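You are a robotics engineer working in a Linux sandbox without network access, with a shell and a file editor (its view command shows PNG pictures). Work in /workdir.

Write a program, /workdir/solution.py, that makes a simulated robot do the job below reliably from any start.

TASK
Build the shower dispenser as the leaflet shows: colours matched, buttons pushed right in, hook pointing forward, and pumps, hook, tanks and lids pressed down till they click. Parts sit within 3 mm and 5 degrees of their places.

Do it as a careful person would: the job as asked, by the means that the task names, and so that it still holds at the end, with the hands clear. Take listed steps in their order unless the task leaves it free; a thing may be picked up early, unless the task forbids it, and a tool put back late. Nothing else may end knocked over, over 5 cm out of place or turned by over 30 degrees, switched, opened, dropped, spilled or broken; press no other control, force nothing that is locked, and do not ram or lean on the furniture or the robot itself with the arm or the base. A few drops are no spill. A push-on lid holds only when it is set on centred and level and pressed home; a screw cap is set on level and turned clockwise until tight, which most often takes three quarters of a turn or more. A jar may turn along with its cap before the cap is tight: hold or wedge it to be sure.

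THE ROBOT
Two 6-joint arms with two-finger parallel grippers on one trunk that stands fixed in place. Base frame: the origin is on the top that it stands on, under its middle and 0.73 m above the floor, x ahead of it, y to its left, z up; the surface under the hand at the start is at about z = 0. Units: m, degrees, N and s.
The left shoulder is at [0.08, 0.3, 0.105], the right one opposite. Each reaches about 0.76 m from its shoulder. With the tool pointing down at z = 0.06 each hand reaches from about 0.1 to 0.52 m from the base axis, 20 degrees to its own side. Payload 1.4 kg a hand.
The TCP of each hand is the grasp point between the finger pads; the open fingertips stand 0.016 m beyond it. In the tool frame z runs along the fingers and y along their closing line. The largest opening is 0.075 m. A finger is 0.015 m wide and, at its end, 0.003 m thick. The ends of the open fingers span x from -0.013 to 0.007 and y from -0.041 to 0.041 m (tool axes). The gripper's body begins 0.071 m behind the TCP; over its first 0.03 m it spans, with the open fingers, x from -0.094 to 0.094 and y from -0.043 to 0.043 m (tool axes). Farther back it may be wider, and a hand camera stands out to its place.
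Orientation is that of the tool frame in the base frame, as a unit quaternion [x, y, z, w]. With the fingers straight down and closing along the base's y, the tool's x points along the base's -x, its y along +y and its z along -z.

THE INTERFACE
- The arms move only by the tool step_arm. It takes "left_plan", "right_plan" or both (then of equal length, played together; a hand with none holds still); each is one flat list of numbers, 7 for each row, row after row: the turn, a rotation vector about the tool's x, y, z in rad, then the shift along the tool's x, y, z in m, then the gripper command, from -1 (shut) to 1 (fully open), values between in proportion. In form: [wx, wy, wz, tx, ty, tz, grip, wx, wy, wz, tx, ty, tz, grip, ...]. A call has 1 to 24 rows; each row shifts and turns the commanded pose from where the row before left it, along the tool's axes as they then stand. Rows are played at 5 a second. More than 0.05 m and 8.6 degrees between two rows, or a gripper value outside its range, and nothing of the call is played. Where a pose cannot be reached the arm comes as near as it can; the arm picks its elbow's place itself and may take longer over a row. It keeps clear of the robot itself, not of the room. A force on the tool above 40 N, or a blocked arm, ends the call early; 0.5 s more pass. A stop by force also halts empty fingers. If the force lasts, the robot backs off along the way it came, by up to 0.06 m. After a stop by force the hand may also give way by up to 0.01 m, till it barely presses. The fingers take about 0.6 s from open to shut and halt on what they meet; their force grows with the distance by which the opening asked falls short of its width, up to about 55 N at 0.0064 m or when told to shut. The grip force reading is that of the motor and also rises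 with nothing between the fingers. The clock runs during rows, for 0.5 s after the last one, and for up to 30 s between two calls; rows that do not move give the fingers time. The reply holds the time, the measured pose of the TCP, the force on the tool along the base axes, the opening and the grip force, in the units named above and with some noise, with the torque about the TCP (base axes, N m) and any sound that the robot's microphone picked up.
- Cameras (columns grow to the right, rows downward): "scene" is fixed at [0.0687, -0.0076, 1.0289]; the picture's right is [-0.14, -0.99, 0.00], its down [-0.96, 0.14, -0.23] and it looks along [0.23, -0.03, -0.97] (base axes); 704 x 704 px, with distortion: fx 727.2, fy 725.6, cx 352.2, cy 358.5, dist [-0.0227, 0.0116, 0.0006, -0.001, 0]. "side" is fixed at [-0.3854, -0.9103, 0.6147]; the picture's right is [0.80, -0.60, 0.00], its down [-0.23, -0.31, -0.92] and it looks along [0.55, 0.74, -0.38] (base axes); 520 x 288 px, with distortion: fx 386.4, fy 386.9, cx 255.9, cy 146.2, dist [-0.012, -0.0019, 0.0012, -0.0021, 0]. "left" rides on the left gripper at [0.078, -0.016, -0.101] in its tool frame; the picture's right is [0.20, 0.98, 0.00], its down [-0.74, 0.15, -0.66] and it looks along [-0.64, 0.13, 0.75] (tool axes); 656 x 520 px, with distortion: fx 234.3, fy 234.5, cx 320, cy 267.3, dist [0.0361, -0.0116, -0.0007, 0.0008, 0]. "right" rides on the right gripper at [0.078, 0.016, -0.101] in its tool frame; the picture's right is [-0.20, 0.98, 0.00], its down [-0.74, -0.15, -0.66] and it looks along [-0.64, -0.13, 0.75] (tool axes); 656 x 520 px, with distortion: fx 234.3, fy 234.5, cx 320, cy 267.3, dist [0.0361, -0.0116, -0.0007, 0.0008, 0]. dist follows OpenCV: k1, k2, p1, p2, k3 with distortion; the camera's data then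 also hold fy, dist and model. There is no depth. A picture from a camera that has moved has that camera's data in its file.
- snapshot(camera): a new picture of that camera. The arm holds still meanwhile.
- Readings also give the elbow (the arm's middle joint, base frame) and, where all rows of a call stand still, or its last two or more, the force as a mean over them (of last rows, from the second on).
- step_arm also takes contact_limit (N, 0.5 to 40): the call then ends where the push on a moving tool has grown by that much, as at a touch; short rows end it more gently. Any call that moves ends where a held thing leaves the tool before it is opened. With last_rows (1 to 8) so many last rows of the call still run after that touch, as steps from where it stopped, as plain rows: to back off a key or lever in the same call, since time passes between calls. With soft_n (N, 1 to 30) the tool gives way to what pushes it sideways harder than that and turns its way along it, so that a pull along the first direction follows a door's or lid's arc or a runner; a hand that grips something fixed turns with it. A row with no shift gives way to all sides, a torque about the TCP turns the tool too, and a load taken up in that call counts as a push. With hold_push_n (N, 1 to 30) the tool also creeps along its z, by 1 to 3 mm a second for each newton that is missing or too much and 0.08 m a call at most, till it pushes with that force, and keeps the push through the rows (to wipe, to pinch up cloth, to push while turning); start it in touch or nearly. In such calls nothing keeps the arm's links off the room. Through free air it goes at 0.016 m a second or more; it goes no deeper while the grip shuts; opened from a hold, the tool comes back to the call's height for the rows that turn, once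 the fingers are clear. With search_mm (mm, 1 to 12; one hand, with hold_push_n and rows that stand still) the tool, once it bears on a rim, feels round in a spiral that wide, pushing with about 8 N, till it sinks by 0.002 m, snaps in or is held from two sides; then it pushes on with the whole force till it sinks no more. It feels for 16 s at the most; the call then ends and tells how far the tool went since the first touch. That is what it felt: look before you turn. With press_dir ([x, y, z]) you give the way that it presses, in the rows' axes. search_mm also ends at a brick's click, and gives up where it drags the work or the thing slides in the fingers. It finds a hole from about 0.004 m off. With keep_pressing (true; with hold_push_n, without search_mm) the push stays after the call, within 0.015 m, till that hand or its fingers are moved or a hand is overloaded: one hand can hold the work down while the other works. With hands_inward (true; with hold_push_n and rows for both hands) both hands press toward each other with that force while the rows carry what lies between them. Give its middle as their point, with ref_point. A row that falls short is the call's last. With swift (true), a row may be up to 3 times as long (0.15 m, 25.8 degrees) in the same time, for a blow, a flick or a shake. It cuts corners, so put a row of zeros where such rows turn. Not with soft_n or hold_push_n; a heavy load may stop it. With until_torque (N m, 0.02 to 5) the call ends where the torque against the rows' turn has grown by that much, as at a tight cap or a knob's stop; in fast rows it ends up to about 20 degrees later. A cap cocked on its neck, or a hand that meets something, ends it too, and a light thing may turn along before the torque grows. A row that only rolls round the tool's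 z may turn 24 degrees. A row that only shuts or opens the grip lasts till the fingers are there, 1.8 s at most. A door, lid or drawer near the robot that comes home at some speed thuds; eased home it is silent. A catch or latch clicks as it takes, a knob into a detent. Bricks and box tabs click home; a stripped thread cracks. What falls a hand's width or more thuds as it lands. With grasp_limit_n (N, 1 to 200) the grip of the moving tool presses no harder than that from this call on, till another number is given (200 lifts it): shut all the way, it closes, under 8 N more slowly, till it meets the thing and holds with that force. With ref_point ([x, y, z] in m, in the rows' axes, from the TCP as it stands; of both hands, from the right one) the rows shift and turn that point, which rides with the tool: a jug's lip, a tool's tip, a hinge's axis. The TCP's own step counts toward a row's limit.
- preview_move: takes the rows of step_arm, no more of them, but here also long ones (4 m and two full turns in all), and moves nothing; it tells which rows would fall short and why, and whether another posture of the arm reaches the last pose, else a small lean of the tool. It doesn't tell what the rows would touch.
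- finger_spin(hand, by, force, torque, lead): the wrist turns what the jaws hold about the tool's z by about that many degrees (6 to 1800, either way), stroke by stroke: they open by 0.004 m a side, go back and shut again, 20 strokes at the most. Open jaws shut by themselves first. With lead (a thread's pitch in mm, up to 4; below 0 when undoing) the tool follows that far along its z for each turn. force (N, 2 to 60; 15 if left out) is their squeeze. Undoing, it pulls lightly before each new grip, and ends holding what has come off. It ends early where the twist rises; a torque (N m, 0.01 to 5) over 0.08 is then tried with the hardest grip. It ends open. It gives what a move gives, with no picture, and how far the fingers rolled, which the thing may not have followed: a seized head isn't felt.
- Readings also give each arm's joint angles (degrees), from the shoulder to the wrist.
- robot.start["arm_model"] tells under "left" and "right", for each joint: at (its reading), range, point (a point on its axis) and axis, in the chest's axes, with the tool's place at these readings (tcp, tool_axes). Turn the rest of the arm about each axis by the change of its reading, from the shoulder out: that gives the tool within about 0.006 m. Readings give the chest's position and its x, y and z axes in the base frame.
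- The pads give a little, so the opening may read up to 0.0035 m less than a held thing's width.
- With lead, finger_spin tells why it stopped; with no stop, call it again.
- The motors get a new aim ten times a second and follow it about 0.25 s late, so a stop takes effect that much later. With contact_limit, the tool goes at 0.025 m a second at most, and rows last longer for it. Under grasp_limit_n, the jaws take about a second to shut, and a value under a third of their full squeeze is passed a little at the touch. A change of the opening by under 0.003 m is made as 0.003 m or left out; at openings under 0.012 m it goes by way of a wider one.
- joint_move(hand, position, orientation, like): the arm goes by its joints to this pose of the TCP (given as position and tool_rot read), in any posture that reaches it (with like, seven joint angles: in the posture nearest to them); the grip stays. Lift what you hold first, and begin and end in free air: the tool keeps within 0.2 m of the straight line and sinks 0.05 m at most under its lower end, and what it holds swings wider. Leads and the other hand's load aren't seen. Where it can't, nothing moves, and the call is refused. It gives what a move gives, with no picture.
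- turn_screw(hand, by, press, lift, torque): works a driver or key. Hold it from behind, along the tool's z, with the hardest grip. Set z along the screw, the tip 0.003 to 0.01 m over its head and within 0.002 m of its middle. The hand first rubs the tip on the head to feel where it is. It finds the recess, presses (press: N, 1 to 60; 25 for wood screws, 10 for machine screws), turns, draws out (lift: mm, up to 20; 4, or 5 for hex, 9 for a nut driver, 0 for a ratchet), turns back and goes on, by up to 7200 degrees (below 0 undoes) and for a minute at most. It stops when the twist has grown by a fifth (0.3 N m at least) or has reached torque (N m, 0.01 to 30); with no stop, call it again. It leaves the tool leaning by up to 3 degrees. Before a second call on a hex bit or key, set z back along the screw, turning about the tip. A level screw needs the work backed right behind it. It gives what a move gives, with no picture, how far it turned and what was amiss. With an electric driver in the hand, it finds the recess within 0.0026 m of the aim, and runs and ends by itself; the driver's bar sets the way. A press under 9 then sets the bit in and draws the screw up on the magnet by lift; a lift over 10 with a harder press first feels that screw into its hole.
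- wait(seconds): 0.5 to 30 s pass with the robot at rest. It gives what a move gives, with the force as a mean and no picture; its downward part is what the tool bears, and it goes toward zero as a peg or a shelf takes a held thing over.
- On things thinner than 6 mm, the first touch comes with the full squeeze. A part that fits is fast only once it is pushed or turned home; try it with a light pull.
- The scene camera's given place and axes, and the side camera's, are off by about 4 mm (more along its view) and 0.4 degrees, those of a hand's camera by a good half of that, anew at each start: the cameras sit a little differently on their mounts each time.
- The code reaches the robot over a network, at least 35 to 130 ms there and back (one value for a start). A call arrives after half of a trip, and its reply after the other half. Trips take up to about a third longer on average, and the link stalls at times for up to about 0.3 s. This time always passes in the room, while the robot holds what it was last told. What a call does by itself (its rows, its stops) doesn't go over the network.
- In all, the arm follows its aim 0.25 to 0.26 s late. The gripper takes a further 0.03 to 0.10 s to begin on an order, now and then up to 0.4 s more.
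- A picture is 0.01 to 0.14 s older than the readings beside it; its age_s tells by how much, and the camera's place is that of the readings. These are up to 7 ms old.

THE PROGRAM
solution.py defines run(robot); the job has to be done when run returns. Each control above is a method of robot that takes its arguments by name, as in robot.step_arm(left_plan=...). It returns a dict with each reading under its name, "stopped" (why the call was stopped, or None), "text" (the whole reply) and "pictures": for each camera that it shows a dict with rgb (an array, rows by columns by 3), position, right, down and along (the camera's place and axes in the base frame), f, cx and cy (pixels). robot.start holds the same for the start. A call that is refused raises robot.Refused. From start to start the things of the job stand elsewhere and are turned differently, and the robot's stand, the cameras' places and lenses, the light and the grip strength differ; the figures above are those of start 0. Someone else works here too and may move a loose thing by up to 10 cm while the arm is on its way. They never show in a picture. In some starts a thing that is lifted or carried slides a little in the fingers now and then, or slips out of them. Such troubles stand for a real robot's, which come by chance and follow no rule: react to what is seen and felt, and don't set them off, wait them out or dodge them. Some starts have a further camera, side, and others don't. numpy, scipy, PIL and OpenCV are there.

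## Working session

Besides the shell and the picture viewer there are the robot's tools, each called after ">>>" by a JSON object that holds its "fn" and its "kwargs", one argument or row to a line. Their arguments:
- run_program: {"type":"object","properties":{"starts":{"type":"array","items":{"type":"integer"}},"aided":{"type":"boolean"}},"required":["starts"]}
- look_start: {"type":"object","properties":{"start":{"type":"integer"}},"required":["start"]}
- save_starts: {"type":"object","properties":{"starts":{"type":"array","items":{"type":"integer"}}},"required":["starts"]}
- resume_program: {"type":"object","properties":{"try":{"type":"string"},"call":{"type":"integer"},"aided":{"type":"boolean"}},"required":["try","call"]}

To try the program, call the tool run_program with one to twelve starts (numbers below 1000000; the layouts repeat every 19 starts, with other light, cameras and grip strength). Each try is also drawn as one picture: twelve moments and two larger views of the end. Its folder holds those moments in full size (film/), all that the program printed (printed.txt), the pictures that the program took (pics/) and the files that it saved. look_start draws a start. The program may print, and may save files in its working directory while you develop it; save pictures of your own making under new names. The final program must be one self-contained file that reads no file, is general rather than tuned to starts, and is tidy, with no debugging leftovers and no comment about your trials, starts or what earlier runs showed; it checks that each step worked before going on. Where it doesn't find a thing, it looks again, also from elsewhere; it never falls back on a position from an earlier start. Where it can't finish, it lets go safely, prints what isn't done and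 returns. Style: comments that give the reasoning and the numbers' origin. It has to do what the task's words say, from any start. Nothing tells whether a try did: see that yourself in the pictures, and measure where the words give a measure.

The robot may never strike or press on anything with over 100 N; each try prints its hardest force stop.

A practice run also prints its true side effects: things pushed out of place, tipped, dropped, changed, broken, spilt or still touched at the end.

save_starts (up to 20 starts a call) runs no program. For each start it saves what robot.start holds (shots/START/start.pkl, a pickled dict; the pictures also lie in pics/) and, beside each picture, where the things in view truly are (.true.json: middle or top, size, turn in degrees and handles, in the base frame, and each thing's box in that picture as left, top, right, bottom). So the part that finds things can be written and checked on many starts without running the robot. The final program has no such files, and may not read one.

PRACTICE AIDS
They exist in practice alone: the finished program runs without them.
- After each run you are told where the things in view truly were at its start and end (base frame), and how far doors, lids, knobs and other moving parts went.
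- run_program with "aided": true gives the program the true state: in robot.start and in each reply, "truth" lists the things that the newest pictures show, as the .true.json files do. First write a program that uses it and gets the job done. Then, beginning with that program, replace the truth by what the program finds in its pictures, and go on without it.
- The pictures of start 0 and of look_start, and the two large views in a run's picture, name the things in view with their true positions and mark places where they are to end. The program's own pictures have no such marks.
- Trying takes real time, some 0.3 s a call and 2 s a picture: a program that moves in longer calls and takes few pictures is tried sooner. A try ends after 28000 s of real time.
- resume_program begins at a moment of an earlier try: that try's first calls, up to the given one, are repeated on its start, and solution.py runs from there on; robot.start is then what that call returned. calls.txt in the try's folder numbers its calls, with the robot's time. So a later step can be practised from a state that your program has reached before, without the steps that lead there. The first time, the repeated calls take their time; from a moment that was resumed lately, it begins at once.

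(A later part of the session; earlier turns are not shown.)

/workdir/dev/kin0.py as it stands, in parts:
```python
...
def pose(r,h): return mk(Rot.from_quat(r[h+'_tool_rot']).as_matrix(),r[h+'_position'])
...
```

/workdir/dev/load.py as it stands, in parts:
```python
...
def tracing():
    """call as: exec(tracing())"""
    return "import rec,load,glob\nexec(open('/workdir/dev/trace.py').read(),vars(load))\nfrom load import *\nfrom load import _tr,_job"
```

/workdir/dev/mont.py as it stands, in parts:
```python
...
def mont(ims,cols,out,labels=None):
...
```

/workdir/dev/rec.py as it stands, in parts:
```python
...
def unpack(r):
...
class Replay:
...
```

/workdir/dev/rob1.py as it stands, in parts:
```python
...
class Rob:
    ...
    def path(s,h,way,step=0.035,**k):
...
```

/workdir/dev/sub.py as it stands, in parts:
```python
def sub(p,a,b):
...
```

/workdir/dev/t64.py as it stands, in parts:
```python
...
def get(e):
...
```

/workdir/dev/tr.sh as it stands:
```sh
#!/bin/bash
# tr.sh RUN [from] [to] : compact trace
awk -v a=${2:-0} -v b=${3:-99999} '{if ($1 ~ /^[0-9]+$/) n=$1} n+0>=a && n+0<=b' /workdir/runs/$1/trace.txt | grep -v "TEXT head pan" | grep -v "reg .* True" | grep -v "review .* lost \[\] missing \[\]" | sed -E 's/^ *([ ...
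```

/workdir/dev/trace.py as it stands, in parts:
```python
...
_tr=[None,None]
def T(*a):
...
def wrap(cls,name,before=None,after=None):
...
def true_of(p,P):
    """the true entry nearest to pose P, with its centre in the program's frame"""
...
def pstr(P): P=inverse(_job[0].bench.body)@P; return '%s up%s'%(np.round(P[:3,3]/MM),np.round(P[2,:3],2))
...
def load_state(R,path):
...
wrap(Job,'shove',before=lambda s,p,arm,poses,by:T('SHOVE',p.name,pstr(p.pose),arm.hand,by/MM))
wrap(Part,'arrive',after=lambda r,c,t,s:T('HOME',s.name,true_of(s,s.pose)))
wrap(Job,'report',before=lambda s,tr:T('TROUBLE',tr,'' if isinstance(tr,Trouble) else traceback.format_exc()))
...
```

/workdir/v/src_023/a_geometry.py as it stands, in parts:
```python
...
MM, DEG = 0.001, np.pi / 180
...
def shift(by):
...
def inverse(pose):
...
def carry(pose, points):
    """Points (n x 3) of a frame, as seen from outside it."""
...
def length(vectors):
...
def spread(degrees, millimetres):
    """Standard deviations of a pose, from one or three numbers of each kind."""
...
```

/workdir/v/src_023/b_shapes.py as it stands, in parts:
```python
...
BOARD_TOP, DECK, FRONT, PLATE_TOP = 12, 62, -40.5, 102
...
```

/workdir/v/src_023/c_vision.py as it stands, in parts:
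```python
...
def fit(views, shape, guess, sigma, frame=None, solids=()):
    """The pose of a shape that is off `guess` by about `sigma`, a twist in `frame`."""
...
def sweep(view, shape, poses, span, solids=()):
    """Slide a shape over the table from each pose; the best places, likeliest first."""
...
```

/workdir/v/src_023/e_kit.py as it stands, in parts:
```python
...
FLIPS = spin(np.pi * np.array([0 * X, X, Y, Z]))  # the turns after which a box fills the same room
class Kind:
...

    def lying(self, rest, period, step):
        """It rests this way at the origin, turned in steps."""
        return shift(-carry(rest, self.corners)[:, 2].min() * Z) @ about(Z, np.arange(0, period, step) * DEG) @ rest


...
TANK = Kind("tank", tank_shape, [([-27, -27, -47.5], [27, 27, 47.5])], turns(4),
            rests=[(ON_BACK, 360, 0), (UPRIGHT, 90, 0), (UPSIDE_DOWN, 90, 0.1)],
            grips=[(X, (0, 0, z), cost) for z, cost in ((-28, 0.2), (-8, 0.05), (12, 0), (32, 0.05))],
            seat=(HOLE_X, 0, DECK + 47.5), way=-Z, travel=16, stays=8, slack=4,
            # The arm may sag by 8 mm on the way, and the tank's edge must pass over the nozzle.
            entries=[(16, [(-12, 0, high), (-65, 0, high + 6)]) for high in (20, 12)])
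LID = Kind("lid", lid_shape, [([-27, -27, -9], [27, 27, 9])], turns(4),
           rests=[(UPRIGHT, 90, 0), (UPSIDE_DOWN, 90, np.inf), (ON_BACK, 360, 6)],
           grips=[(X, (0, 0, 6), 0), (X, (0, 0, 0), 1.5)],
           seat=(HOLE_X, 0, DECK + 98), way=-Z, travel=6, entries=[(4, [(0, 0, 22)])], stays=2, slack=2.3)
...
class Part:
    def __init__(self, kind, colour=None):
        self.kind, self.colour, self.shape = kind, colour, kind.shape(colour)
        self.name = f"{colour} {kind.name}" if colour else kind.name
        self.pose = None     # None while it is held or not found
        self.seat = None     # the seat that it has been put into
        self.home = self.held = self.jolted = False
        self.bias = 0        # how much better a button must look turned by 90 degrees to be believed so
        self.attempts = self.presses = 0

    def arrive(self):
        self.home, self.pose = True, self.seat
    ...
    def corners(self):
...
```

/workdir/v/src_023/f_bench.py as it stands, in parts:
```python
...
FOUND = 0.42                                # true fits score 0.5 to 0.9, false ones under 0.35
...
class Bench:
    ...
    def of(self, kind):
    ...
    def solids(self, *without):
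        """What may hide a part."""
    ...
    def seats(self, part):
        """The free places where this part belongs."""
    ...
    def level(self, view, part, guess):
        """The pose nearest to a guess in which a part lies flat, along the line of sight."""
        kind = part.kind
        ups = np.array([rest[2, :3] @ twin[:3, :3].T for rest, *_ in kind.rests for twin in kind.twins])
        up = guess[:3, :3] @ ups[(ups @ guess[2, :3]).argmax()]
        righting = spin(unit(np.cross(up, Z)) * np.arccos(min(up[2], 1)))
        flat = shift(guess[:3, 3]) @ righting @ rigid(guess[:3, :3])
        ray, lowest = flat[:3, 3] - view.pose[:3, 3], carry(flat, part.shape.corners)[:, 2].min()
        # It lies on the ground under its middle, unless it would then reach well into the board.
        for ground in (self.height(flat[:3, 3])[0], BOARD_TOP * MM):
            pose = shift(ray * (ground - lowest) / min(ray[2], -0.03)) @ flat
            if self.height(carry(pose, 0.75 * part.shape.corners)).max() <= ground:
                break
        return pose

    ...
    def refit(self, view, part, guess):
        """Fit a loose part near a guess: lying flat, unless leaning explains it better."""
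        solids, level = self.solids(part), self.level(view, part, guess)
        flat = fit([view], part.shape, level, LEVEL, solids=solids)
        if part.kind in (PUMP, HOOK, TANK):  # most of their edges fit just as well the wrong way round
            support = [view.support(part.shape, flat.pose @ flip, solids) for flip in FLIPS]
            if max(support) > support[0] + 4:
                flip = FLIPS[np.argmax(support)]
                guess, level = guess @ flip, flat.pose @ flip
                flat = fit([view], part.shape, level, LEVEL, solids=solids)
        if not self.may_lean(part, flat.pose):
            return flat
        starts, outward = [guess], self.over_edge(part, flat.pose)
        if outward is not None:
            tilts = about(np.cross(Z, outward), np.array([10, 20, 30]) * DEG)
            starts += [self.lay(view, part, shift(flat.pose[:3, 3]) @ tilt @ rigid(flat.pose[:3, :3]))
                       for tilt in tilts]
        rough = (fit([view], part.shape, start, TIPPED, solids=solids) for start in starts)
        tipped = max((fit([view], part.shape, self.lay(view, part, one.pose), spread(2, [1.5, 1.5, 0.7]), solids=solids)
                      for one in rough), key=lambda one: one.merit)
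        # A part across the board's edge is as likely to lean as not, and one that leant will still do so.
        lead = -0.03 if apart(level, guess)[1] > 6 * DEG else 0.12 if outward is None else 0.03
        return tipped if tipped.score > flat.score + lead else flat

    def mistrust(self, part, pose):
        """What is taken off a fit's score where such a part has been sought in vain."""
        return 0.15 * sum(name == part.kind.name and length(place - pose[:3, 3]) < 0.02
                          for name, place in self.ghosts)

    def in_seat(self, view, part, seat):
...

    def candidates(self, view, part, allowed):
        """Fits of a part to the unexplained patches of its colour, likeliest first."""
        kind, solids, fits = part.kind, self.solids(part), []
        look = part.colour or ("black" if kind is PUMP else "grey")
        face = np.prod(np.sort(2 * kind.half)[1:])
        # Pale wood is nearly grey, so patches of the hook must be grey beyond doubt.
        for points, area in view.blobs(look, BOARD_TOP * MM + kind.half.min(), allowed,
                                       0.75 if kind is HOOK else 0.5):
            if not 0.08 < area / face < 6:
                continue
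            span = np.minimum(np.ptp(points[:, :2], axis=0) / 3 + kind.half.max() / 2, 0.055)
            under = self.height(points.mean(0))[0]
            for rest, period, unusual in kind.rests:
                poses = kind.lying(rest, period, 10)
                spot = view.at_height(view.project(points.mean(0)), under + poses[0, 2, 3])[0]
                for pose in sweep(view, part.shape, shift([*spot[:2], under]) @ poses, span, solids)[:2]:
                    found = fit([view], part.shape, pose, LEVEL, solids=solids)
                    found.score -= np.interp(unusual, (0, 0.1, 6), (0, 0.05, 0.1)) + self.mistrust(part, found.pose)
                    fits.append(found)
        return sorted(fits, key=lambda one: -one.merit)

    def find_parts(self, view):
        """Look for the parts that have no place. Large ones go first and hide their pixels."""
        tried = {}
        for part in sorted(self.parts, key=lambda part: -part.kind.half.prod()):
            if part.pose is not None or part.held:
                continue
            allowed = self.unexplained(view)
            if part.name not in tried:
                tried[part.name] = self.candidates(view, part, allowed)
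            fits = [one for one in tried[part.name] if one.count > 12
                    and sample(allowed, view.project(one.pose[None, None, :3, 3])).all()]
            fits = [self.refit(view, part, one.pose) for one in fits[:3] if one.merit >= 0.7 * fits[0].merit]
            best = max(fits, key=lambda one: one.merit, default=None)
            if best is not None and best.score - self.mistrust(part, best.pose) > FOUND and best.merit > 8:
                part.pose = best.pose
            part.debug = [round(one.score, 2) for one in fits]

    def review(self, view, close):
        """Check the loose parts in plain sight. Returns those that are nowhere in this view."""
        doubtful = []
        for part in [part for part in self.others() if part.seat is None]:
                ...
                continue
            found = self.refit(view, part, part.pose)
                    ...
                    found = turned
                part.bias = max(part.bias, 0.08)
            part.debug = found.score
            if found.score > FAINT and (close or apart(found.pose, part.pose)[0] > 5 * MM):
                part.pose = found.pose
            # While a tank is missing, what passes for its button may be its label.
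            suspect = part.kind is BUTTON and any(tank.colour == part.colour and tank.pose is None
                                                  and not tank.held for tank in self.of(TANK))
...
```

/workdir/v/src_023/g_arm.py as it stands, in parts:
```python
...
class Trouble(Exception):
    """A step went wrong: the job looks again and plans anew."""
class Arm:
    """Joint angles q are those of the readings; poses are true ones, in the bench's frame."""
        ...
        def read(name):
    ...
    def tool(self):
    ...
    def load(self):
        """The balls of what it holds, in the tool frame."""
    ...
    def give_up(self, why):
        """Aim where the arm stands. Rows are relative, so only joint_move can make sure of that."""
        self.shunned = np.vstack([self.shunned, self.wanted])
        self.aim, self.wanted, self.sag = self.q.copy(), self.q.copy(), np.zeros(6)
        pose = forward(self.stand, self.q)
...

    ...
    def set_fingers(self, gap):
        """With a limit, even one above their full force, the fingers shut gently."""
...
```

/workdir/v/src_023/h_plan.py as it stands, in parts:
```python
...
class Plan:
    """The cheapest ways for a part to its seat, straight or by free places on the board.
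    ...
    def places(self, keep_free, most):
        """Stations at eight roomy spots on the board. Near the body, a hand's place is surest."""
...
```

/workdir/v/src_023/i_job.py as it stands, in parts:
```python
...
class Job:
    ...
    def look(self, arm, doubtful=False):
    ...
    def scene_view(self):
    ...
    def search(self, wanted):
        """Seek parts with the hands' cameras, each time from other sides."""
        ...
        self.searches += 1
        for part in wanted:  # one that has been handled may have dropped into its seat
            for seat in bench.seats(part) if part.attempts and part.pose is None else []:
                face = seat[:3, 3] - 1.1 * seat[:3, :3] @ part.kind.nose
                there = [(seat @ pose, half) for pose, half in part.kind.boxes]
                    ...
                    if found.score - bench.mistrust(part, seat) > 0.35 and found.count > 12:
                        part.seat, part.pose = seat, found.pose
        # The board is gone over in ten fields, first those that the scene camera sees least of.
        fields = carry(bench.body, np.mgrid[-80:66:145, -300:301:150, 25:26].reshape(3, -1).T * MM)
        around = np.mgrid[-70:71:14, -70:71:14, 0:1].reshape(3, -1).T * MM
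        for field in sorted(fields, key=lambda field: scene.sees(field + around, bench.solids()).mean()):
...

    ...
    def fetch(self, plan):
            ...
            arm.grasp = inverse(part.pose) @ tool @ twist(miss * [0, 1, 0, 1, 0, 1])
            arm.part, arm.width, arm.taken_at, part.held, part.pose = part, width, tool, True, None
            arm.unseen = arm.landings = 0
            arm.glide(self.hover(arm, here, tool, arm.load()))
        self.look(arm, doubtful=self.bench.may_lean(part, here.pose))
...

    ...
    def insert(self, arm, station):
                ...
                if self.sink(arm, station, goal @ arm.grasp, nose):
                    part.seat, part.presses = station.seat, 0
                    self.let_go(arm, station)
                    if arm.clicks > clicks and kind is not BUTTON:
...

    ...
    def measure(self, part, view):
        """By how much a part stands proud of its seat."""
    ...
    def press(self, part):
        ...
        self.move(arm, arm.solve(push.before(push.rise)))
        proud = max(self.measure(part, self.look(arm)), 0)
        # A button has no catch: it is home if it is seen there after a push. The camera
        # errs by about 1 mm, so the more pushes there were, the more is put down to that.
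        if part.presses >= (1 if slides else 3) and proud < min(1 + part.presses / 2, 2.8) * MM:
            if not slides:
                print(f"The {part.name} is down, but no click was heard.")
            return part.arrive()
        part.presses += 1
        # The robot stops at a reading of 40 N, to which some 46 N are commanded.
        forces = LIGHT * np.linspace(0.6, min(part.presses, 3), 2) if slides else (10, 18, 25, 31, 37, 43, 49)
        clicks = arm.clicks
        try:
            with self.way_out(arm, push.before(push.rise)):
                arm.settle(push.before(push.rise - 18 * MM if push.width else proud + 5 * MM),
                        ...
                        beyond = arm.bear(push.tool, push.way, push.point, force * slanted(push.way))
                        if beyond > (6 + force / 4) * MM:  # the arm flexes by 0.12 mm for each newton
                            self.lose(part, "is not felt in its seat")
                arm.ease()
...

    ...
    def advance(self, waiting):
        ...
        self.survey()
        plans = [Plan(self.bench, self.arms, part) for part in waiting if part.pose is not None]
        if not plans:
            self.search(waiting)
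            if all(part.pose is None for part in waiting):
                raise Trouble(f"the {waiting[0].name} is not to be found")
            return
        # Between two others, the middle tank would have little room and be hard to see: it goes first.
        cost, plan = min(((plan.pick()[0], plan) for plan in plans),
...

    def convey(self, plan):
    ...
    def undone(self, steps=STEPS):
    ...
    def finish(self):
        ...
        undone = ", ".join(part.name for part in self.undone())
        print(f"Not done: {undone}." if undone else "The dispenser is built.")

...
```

```bash
cd /workdir/dev; python3 - <<'EOF'
from sub import sub
sub('e_kit.py','''    def lying(self, rest, period, step):''','''    def nearest_rest(self, pose):
        """The part's own axis that would point up if it settled from a pose, and that rest's cost."""
        ups = np.array([rest[2, :3] @ twin[:3, :3].T for rest, *_ in self.rests for twin in self.twins])
        best = (ups @ pose[2, :3]).argmax()
        return ups[best], self.rests[best // len(self.twins)][2]

    def lying(self, rest, period, step):''')
sub('e_kit.py','''        self.home = self.held = self.jolted = False
''','''        self.home = self.held = self.handled = self.jolted = False
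''')
sub('e_kit.py','''        self.attempts = self.presses = 0
''','''        self.attempts = self.presses = 0
        self.felt = 0        # how proud of its seat it felt at the last push
''')
sub('f_bench.py','''        kind = part.kind
        ups = np.array([rest[2, :3] @ twin[:3, :3].T for rest, *_ in kind.rests for twin in kind.twins])
        up = guess[:3, :3] @ ups[(ups @ guess[2, :3]).argmax()]
''','''        up = guess[:3, :3] @ part.kind.nearest_rest(guess)[0]
''')
sub('f_bench.py','''        solids, level = self.solids(part), self.level(view, part, guess)
''','''        solids, level = self.solids(part), self.level(view, part, guess)
        if carry(guess, part.shape.corners)[:, 2].min() > (DECK - 20) * MM:  # it is up on the body
            return fit([view], part.shape, guess, spread(3, 2), solids=solids)
''')
sub('f_bench.py','''        """What is taken off a fit's score where such a part has been sought in vain."""
        return 0.15 * sum(name == part.kind.name and length(place - pose[:3, 3]) < 0.02
                          for name, place in self.ghosts)
''','''        """What is taken off a fit's score for an odd rest, and where such a part was sought in vain."""
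        ghosts = sum(name == part.kind.name and length(place - pose[:3, 3]) < 0.02 for name, place in self.ghosts)
        return 0.15 * ghosts + np.interp(part.kind.nearest_rest(pose)[1], (0, 0.1, 6), (0, 0.05, 0.1))
''')
sub('f_bench.py','''            for rest, period, unusual in kind.rests:
''','''            for rest, period, _ in (one for one in kind.rests if one[2] < 1 or part.handled):
''')
sub('f_bench.py','''                    found.score -= np.interp(unusual, (0, 0.1, 6), (0, 0.05, 0.1)) + self.mistrust(part, found.pose)
''','''                    found.score -= self.mistrust(part, found.pose)
''')
sub('f_bench.py','''            best = max(fits, key=lambda one: one.merit, default=None)
            if best is not None and best.score - self.mistrust(part, best.pose) > FOUND and best.merit > 8:
''','''            for one in fits:
                one.score -= self.mistrust(part, one.pose)
            best = max(fits, key=lambda one: one.merit, default=None)
            if best is not None and best.score > FOUND and best.merit > 8:
''')
sub('f_bench.py','''                part.bias = max(part.bias, 0.08)
''','''                part.bias = max(part.bias, 0.08)
            if close and part.kind is LID and abs(found.pose[2, 2]) > 0.8:  # or which way up a lid is
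                turned = self.refit(view, part, found.pose @ FLIPS[1])
                if turned.score > found.score + (-0.1 if found.pose[2, 2] < 0 else 0.13 if part.handled else 1):
                    found = turned
''')
sub('i_job.py','''            arm.part, arm.width, arm.taken_at, part.held, part.pose = part, width, tool, True, None
            arm.unseen = arm.landings = 0
''','''            arm.part, arm.width, arm.taken_at, arm.unseen, arm.landings = part, width, tool, 0, 0
            part.pose, part.held, part.handled = None, True, True
''')
sub('i_job.py','''        proud = max(self.measure(part, self.look(arm)), 0)
        # A button has no catch: it is home if it is seen there after a push. The camera
        # errs by about 1 mm, so the more pushes there were, the more is put down to that.
        if part.presses >= (1 if slides else 3) and proud < min(1 + part.presses / 2, 2.8) * MM:
            if not slides:
                print(f"The {part.name} is down, but no click was heard.")
            return part.arrive()
        part.presses += 1
''','''        proud = max(self.measure(part, self.look(arm)), 0)
        # A button has no catch: it is home if it is seen there after a push. The camera
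        # errs by about 1 mm, so the more pushes there were, the more is put down to that.
        if slides and part.presses and proud < min(1 + part.presses / 2, 2.8) * MM:
            return part.arrive()
        if not slides and part.presses > 2 and max(proud, part.felt) < 2.8 * MM:
            print(f"The {part.name} is down, but no click was heard.")
            return part.arrive()
        if part.kind in (TANK, LID) and part.presses > 1 and part.felt > 3.5 * MM:  # caught on something
            part.seat = None
            return self.convey(Plan(self.bench, self.arms, part, keep_free=[]))
        part.presses += 1
''')
sub('i_job.py','''                        if beyond > (6 + force / 4) * MM:  # the arm flexes by 0.12 mm for each newton
''','''                        part.felt = -beyond if force == forces[0] else part.felt
                        if beyond > (6 + force / 4) * MM:  # the arm flexes by 0.12 mm for each newton
''')
sub('i_job.py','''                    part.seat, part.presses = station.seat, 0
''','''                    part.seat, part.presses, part.felt = station.seat, 0, 0
''')
sub('g_arm.py','''        self.shunned = np.vstack([self.shunned, self.wanted])
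''','''        if "left the tool" not in why:
            self.shunned = np.vstack([self.shunned, self.wanted])
''')
sub('i_job.py','''"The dispenser is built."''','''"All parts are in their places."''')
EOF
python3 - <<'EOF'
import sys; sys.argv=['x']
from t64 import *
import collections
E=pickle.load(open('lids.pkl','rb')); res=collections.Counter()
for e in E[::2]:
    job,v,p=get(e); b=job.bench; P=p.pose if p.pose[2,2]>0 else p.pose@FLIPS[1]; p.handled=True
    for o in b.parts:
        if o is not p and o.seat is None: o.pose=None; o.held=True
    for k in (0,1):
        p.pose=P@FLIPS[k]; lost=b.review(v,True); res[('true',e[3]>90,'believed',bool(k),'->',None if p.pose is None else bool(p.pose[2,2]<0))]+=1
for k in sorted(res,key=str): print(k,res[k])
EOF
```

```text
('true', False, 'believed', False, '->', False) 31
('true', False, 'believed', True, '->', False) 26
('true', False, 'believed', True, '->', True) 5
('true', True, 'believed', False, '->', False) 1
('true', True, 'believed', False, '->', True) 14
('true', True, 'believed', True, '->', False) 1
('true', True, 'believed', True, '->', True) 14
```

```bash
cd /workdir/dev; cat mkscenes.py | head -20; grep -n "pick pink lid\|TROUBLE" ../runs/023_start87/trace.txt | cut -c1-150 | sed -n 1,14p; ./tr.sh 023_start80 1138 1150 | cut -c1-170
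```

```text
"""collect the first parked scene picture of each run, with the truth"""
from load import *
import rec
out=[]
for d in sorted(glob.glob('../runs/0[12][0-9]_*')):
    if d.split('/')[-1][:3]<'015' or not os.path.exists(d+'/log.pkl'): continue
    f=open(d+'/log.pkl','rb'); first=pickle.load(f)
    if first[1].get('n0'): continue
    T=None
    try:
        for _ in range(60):
            nm,k,r=pickle.load(f)
            if k.get('camera')=='scene': T=r.get('truth'); pic=r['pictures']['scene']; break
    except EOFError: continue
    if T: T=T+[t for t in first[2]['truth'] if t['name'] not in [u['name'] for u in T]]
    if T and any(t['name']=='dispenser body' for t in T): out.append((d.split('/')[-1],first[2]['pictures']['scene'],pic,T))
pickle.dump(out,open('scenes.pkl','wb')); print(len(out),[o[0] for o in out])
619: 554 1335.0  pick pink lid [  63. -342.   26.] up[-0.12  0.29 -0.95] cost 12.5 right lean 24 w54 0.7s true [  64. -341.   21.] tilt 0 yaw -6.0, es
662: 590 1420.3  pick pink lid [  63. -342.   26.] up[-0.12  0.29 -0.95] cost 12.3 right lean 49 w54 0.6s true [  64. -341.   21.] tilt 0 yaw -6.0, es
664: 590 1420.3  pick pink lid [  63. -342.   26.] up[-0.12  0.29 -0.95] cost 12.3 right lean 49 w54 0.0s true [  64. -341.   21.] tilt 0 yaw -6.0, es
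667: 593 1429.5  pick pink lid [  66. -341.   23.] up[-0.04 -0.04 -1.  ] cost 13.7 right lean 38 w54 0.0s true [  64. -341.   21.] tilt 0 yaw -6.0, es
670: 595 1435.3  pick pink lid [  65. -336.   22.] up[-0.02  0.06 -1.  ] cost 13.5 right lean 41 w54 0.0s true [  64. -341.   21.] tilt 0 yaw -6.0, es
673: 597 1441.2  pick pink lid [  66. -341.   23.] up[-0.02 -0.07 -1.  ] cost 13.6 right lean 36 w54 0.0s true [  64. -341.   21.] tilt 0 yaw -6.0, es
676: 600 1447.9  pick pink lid [  65. -336.   22.] up[-0.02  0.06 -1.  ] cost 13.5 right lean 41 w54 0.0s true [  64. -341.   21.] tilt 0 yaw -6.0, es
679: 603 1454.8 TROUBLE the pink lid looks different each time 
683: 606 1461.6  pick pink lid [  66. -341.   23.] up[-0.01 -0.08 -1.  ] cost 13.6 right lean 36 w54 0.6s true [  64. -341.   21.] tilt 0 yaw -6.0, es
744: 663 1594.9 TROUBLE the left arm was stopped (stopped in row 3 (left hand): the force on the tool passed its limit at 41 N (the readings are from 
757: 676 1617.7 TROUBLE the left arm was stopped (stopped in row 5 (left hand): the force on the tool passed its limit at 40 N (the readings are from 
770: 690 1642.4 TROUBLE the left arm was stopped (stopped in row 4 (left hand): the force on the tool passed its limit at 40 N (the readings are from 
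784: 703 1663.7 TROUBLE the left arm was stopped (stopped in row 3 (left hand): the force on the tool passed its limit at 41 N (the readings are from 
798: 716 1684.6 TROUBLE the left arm was stopped (stopped in row 3 (left hand): the force on the tool passed its limit at 41 N (the readings are from 
1138 glide [-3.77 -0.04 -3.3] F [-4.1 1.2 -3.7]
1138 TROUBLE the pink lid does not go into its seat 
1139 hand 0.83/51 [0.10 0.09 0.00 0.30 -0.06 -0.32] gap 52.9
1139 true [2 12 188] tilt 176 yaw 90.0, est-true [-0.5 0.4 -2.7]
1139 place stage [0 200 21] up[0 0 1] lean 25
1142 hand 0.87/51 [-0.04 0.01 0.10 0.08 0.05 -0.01] gap 52.9
1142 true [-1 197 55] tilt 176 yaw 93.0, est-true [0.1 0.3 -2.4]
1143 glide [-2.16 -2 -2.59] F [-0.1 0.1 1.2]
1144 glide [-1.39 -2.23 0.36] F [-0.7 0.6 4.4]
1145 fingers 61.0 -> 60.8 0.0
1146 glide [-5.01 -1.34 -1.88] F [1.2 1 -2.4]
1146 ADVANCE ['pink lid', 'green lid']
1149 review False lost ['green lid'] missing []
1149 pick pink lid [0 200 21] up[0 0 1] cost 2.0 left lean 30 w54 true [-1 199 21] tilt 180 yaw 93.0, est-true [1 1 0]
1149 pick green lid [93 -419 9] up[0 0 1] cost 3.5 right lean 40 w54 true [14 -48 166] tilt 180 yaw 90.0, est-true [79.3 -371.2 -157]
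1149 pick pink lid [0 200 21] up[0 0 1] cost 2.0 left lean 30 w54 true [-1 199 21] tilt 180 yaw 93.0, est-true [1 1 0]
```

```bash
cd /workdir/dev; grep -n "green lid" ../runs/023_start80/trace.txt | grep -v ADVANCE | awk '$2+0>590' | cut -c1-140 | head -8; python3 - <<'EOF'
import sys; sys.argv=['x']
from looks import *
import re
d='../runs/023_start80'; R=rec.Replay(d)
tr=open(d+'/trace.txt').read().splitlines()
n=int([l for l in tr if 'pick green lid [  93' in l or 'pick green lid [  9' in l and '-4' in l][0].split()[0])
n=max(k for k in range(n+1) if R.L[k][0]=='snapshot'); print(n,R.L[n][1])
im=rec.unpack(R.L[n][2])['pictures'][R.L[n][1]['camera']]['rgb']; mont([im],1,'../v/a.png')
EOF
```

```text
695: 597 1389.5  push green lid right cost 3.2 lean 20 0.1s
708: 610 1412.1  push green lid left cost 2.8 lean 25 0.1s
710: 615 1430.7 TROUBLE the green lid is not in its seat 
712: 618 1441.1   review False lost [] missing ['green lid'] 0.4s
717: 621 1450.0   review True lost [] missing ['green lid'] 0.2s
736: 640 1501.5   review True lost [] missing ['green lid'] 0.1s
755: 657 1542.5   review True lost [] missing ['green lid'] 0.1s
912: 771 1719.1   review True lost [] missing ['green lid'] 0.3s
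1019 {'camera': 'scene'}
```

View /workdir/v/a.png

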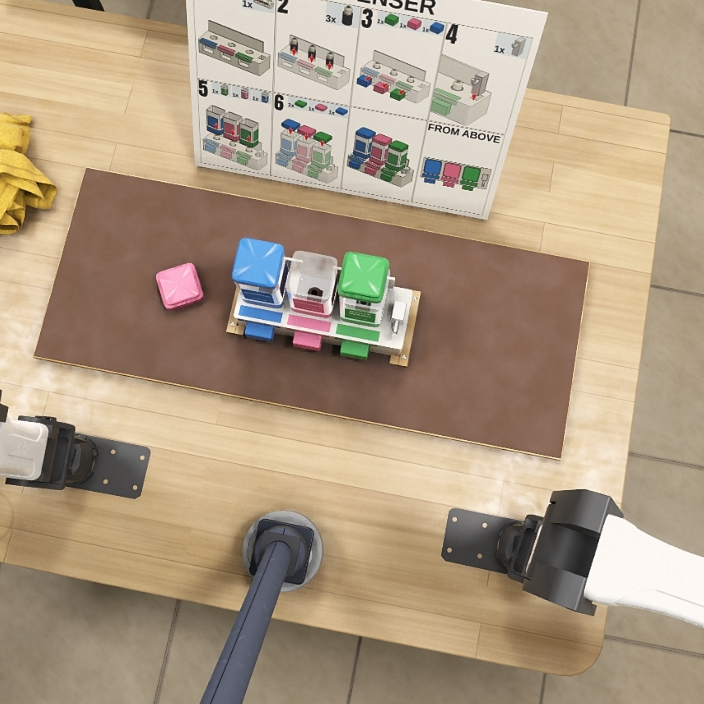

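```bash
cd /workdir/dev; python3 - <<'EOF'
from sub import sub
sub('f_bench.py','''    def candidates(self, view, part, allowed):''','''    def on_top(self, view, part):
        """Look for a part that may have fallen onto the deck or onto the tanks."""
        kind, solids, fits = part.kind, self.solids(part), []
        tanks = [tank.corners()[:, 2].max() for tank in self.of(TANK) if tank.seat is not None]
        for level in [DECK * MM] + tanks[:1]:
            for rest, period, _ in kind.rests:
                poses = self.body @ shift(level * Z) @ kind.lying(rest, period, 10)
                for pose in sweep(view, part.shape, poses, (0.04, 0.11))[:2]:
                    fits.append(fit([view], part.shape, pose, spread([5, 5, 4], [3, 3, 2]), solids=solids))
                    fits[-1].score -= self.mistrust(part, fits[-1].pose)
        best = max(fits, key=lambda one: one.merit, default=None)
        self.debug = best
        if best is not None and best.score > FOUND + 0.05 and best.merit > 8:
            part.pose = best.pose

    def candidates(self, view, part, allowed):''')
sub('i_job.py','''        for part in wanted:  # one that has been handled may have dropped into its seat
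            for seat in bench.seats(part) if part.attempts and part.pose is None else []:
''','''        # One that has been handled may have dropped into its seat, or beside it.
        for part in (part for part in wanted if part.handled and part.pose is None):
            for seat in bench.seats(part):
''')
sub('i_job.py','''                        part.seat, part.pose = seat, found.pose
''','''                        part.seat, part.pose = seat, found.pose
            if part.pose is None:
                bench.on_top(scene, part)
''')
sub('i_job.py','''        plans = [Plan(self.bench, self.arms, part) for part in waiting if part.pose is not None]
        if not plans:
            self.search(waiting)
            if all(part.pose is None for part in waiting):
                raise Trouble(f"the {waiting[0].name} is not to be found")
            return
''','''        if any(part.pose is None for part in waiting):
            self.search(waiting)
            if any(part.seat is not None for part in waiting):
                return
        plans = [Plan(self.bench, self.arms, part) for part in waiting if part.pose is not None]
        if not plans:
            raise Trouble(f"the {waiting[0].name} is not to be found")
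''')
sub('/workdir/dev/trace.py',"wrap(Part,'arrive'","wrap(Bench,'on_top',after=lambda r,c,t,s,v,p:T(' on_top',p.name,p.pose is not None,s.debug and '%.2f/%d %s'%(s.debug.score,s.debug.count,pstr(s.debug.pose)),true_of(p,s.debug.pose)))\nwrap(Part,'arrive'")
EOF
cat > x10.py <<'EOF'
exec(open('/workdir/dev/x5.py').read().replace('2900','3300'))
# dev only: let go of held parts on the way, to try the recovery
_dice=[None]; _dropped=[]
_follow=Arm.follow
def _travel(s,waypoints,_old=Arm.travel):
    if _dice[0] is None: _dice[0]=np.random.default_rng(int(s.robot.start['pictures']['scene']['rgb'].sum()))
    d=_dice[0]
    if s.part is None or len(_dropped)>=5 or s.part in _dropped or d.random()>0.27: return _old(s,waypoints)
    def follow(path):
        del s.follow
        _follow(s,path[:max(1,int(len(path)*min(1,d.uniform(0.05,1.25))))]); _dropped.append(s.part)
        T('DROP',s.part.name,pstr(s.tool()@inverse(s.grasp)))
        s.set_fingers(s.width+0.012); s.set_fingers(0); s.give_up('was stopped (the held thing left the tool)')
    s.follow=follow; _old(s,waypoints)
Arm.travel=_travel
EOF
python3 - <<'EOF'
import sys; sys.argv=['x']
from looks import *
import load
d='../runs/023_start80'; R=rec.Replay(d); _tr[:]=[None,R]
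job=load_state(R,d+'/st/state_615.pkl'); load.save_state=lambda *a:None
for p in job.bench.parts: p.handled=p.home or p.name=='green lid'
R.n=615
n=min(k for k in range(616,700) if R.L[k][0]=='snapshot' and R.L[k][1]['camera']=='scene'); R.n=n-1; v=job.scene_view()
for p in job.bench.parts:
    if p.name=='green lid': t=time.time(); job.bench.on_top(v,p); print(time.time()-t)
# false alarms: parts that are not on top
for run,st in (('023_start84',None),('023_start75',None)):
    d='../runs/'+run; R=rec.Replay(d); _tr[:]=[None,R]
    for f in sorted(glob.glob(d+'/st/state_*.pkl'),key=lambda f:int(f.split('_')[-1][:-4]))[::3]:
        n0=int(f.split('_')[-1][:-4]); job=load_state(R,f)
        n=[k for k in range(n0+1,n0+6) if R.L[k][0]=='snapshot' and R.L[k][1]['camera']=='scene']
        if not n: continue
        R.n=n[0]-1; v=job.scene_view(); p=job.undone()[0]; p.pose=None; job.bench.on_top(v,p)
EOF
```

```text
Traceback (most recent call last):
  File "<stdin>", line 4, in <module>
NameError: name '_tr' is not defined. Did you mean: 'str'?
```

```bash
cd /workdir; ls; ls src dev; wc -l src/*
```

```text
dev
pics
runs
shots
solution.py
src
start0
v
dev:
__pycache__
bodyt.py
build.py
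cal1.pkl
cal14.pkl
cal6.pkl
cam0.py
cams.pkl
cams2.pkl
cams3.pkl
coll.pkl
collp.pkl
colours.pkl
det.py
fit0.py
ghost.py
hands.py
hands_button.pkl
hands_hook.pkl
hands_lid.pkl
hands_pump.pkl
hands_tank.pkl
hookv.pkl
hshow.py
kin0.py
lids.pkl
lint.py
load.py
looks.py
mkhands.py
mklids.py
mkscenes.py
mkseats.py
mont.py
mounts.pkl
moved.py
rec.py
replay.py
rob1.py
scenes.pkl
scenes.py
seats.pkl
seats.py
slides.py
stats.py
sub.py
t1.py
t10.py
t11.py
t12.py
t13.py
t14.py
t15.py
t16.py
t17.py
t18.py
t19.py
t2.py
t20.py
t21.py
t22.py
t23.py
t24.py
t25.py
t26.py
t27.py
t28.py
t29.py
t3.py
t30.py
t31.py
t32.py
t33.py
t34.py
t35.py
t36.py
t37.py
t38.py
t39.py
t4.py
t40.py
t41.py
t42.py
t43.py
t44.py
t45.py
t46.py
t47.py
t48.py
t49.py
t5.py
t50.py
t51.py
t52.py
t53.py
t54.py
t55.py
t56.py
t57.py
t58.py
t59.py
t5b.py
t6.py
t60.py
t61.py
t62.py
t63.py
t64.py
t65.py
t7.py
t8.py
t9.py
tr.sh
trace.py
x1.py
x10.py
x2.py
x3.py
x4.py
x5.py
x6.py
x7.py
x8.py
x9.py

src:
a_geometry.py
b_shapes.py
c_vision.py
d_space.py
e_kit.py
f_bench.py
g_arm.py
h_plan.py
i_job.py
   164 src/a_geometry.py
   202 src/b_shapes.py
   271 src/c_vision.py
   103 src/d_space.py
   122 src/e_kit.py
   288 src/f_bench.py
   245 src/g_arm.py
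   254 src/h_plan.py
   606 src/i_job.py
  2255 total
```

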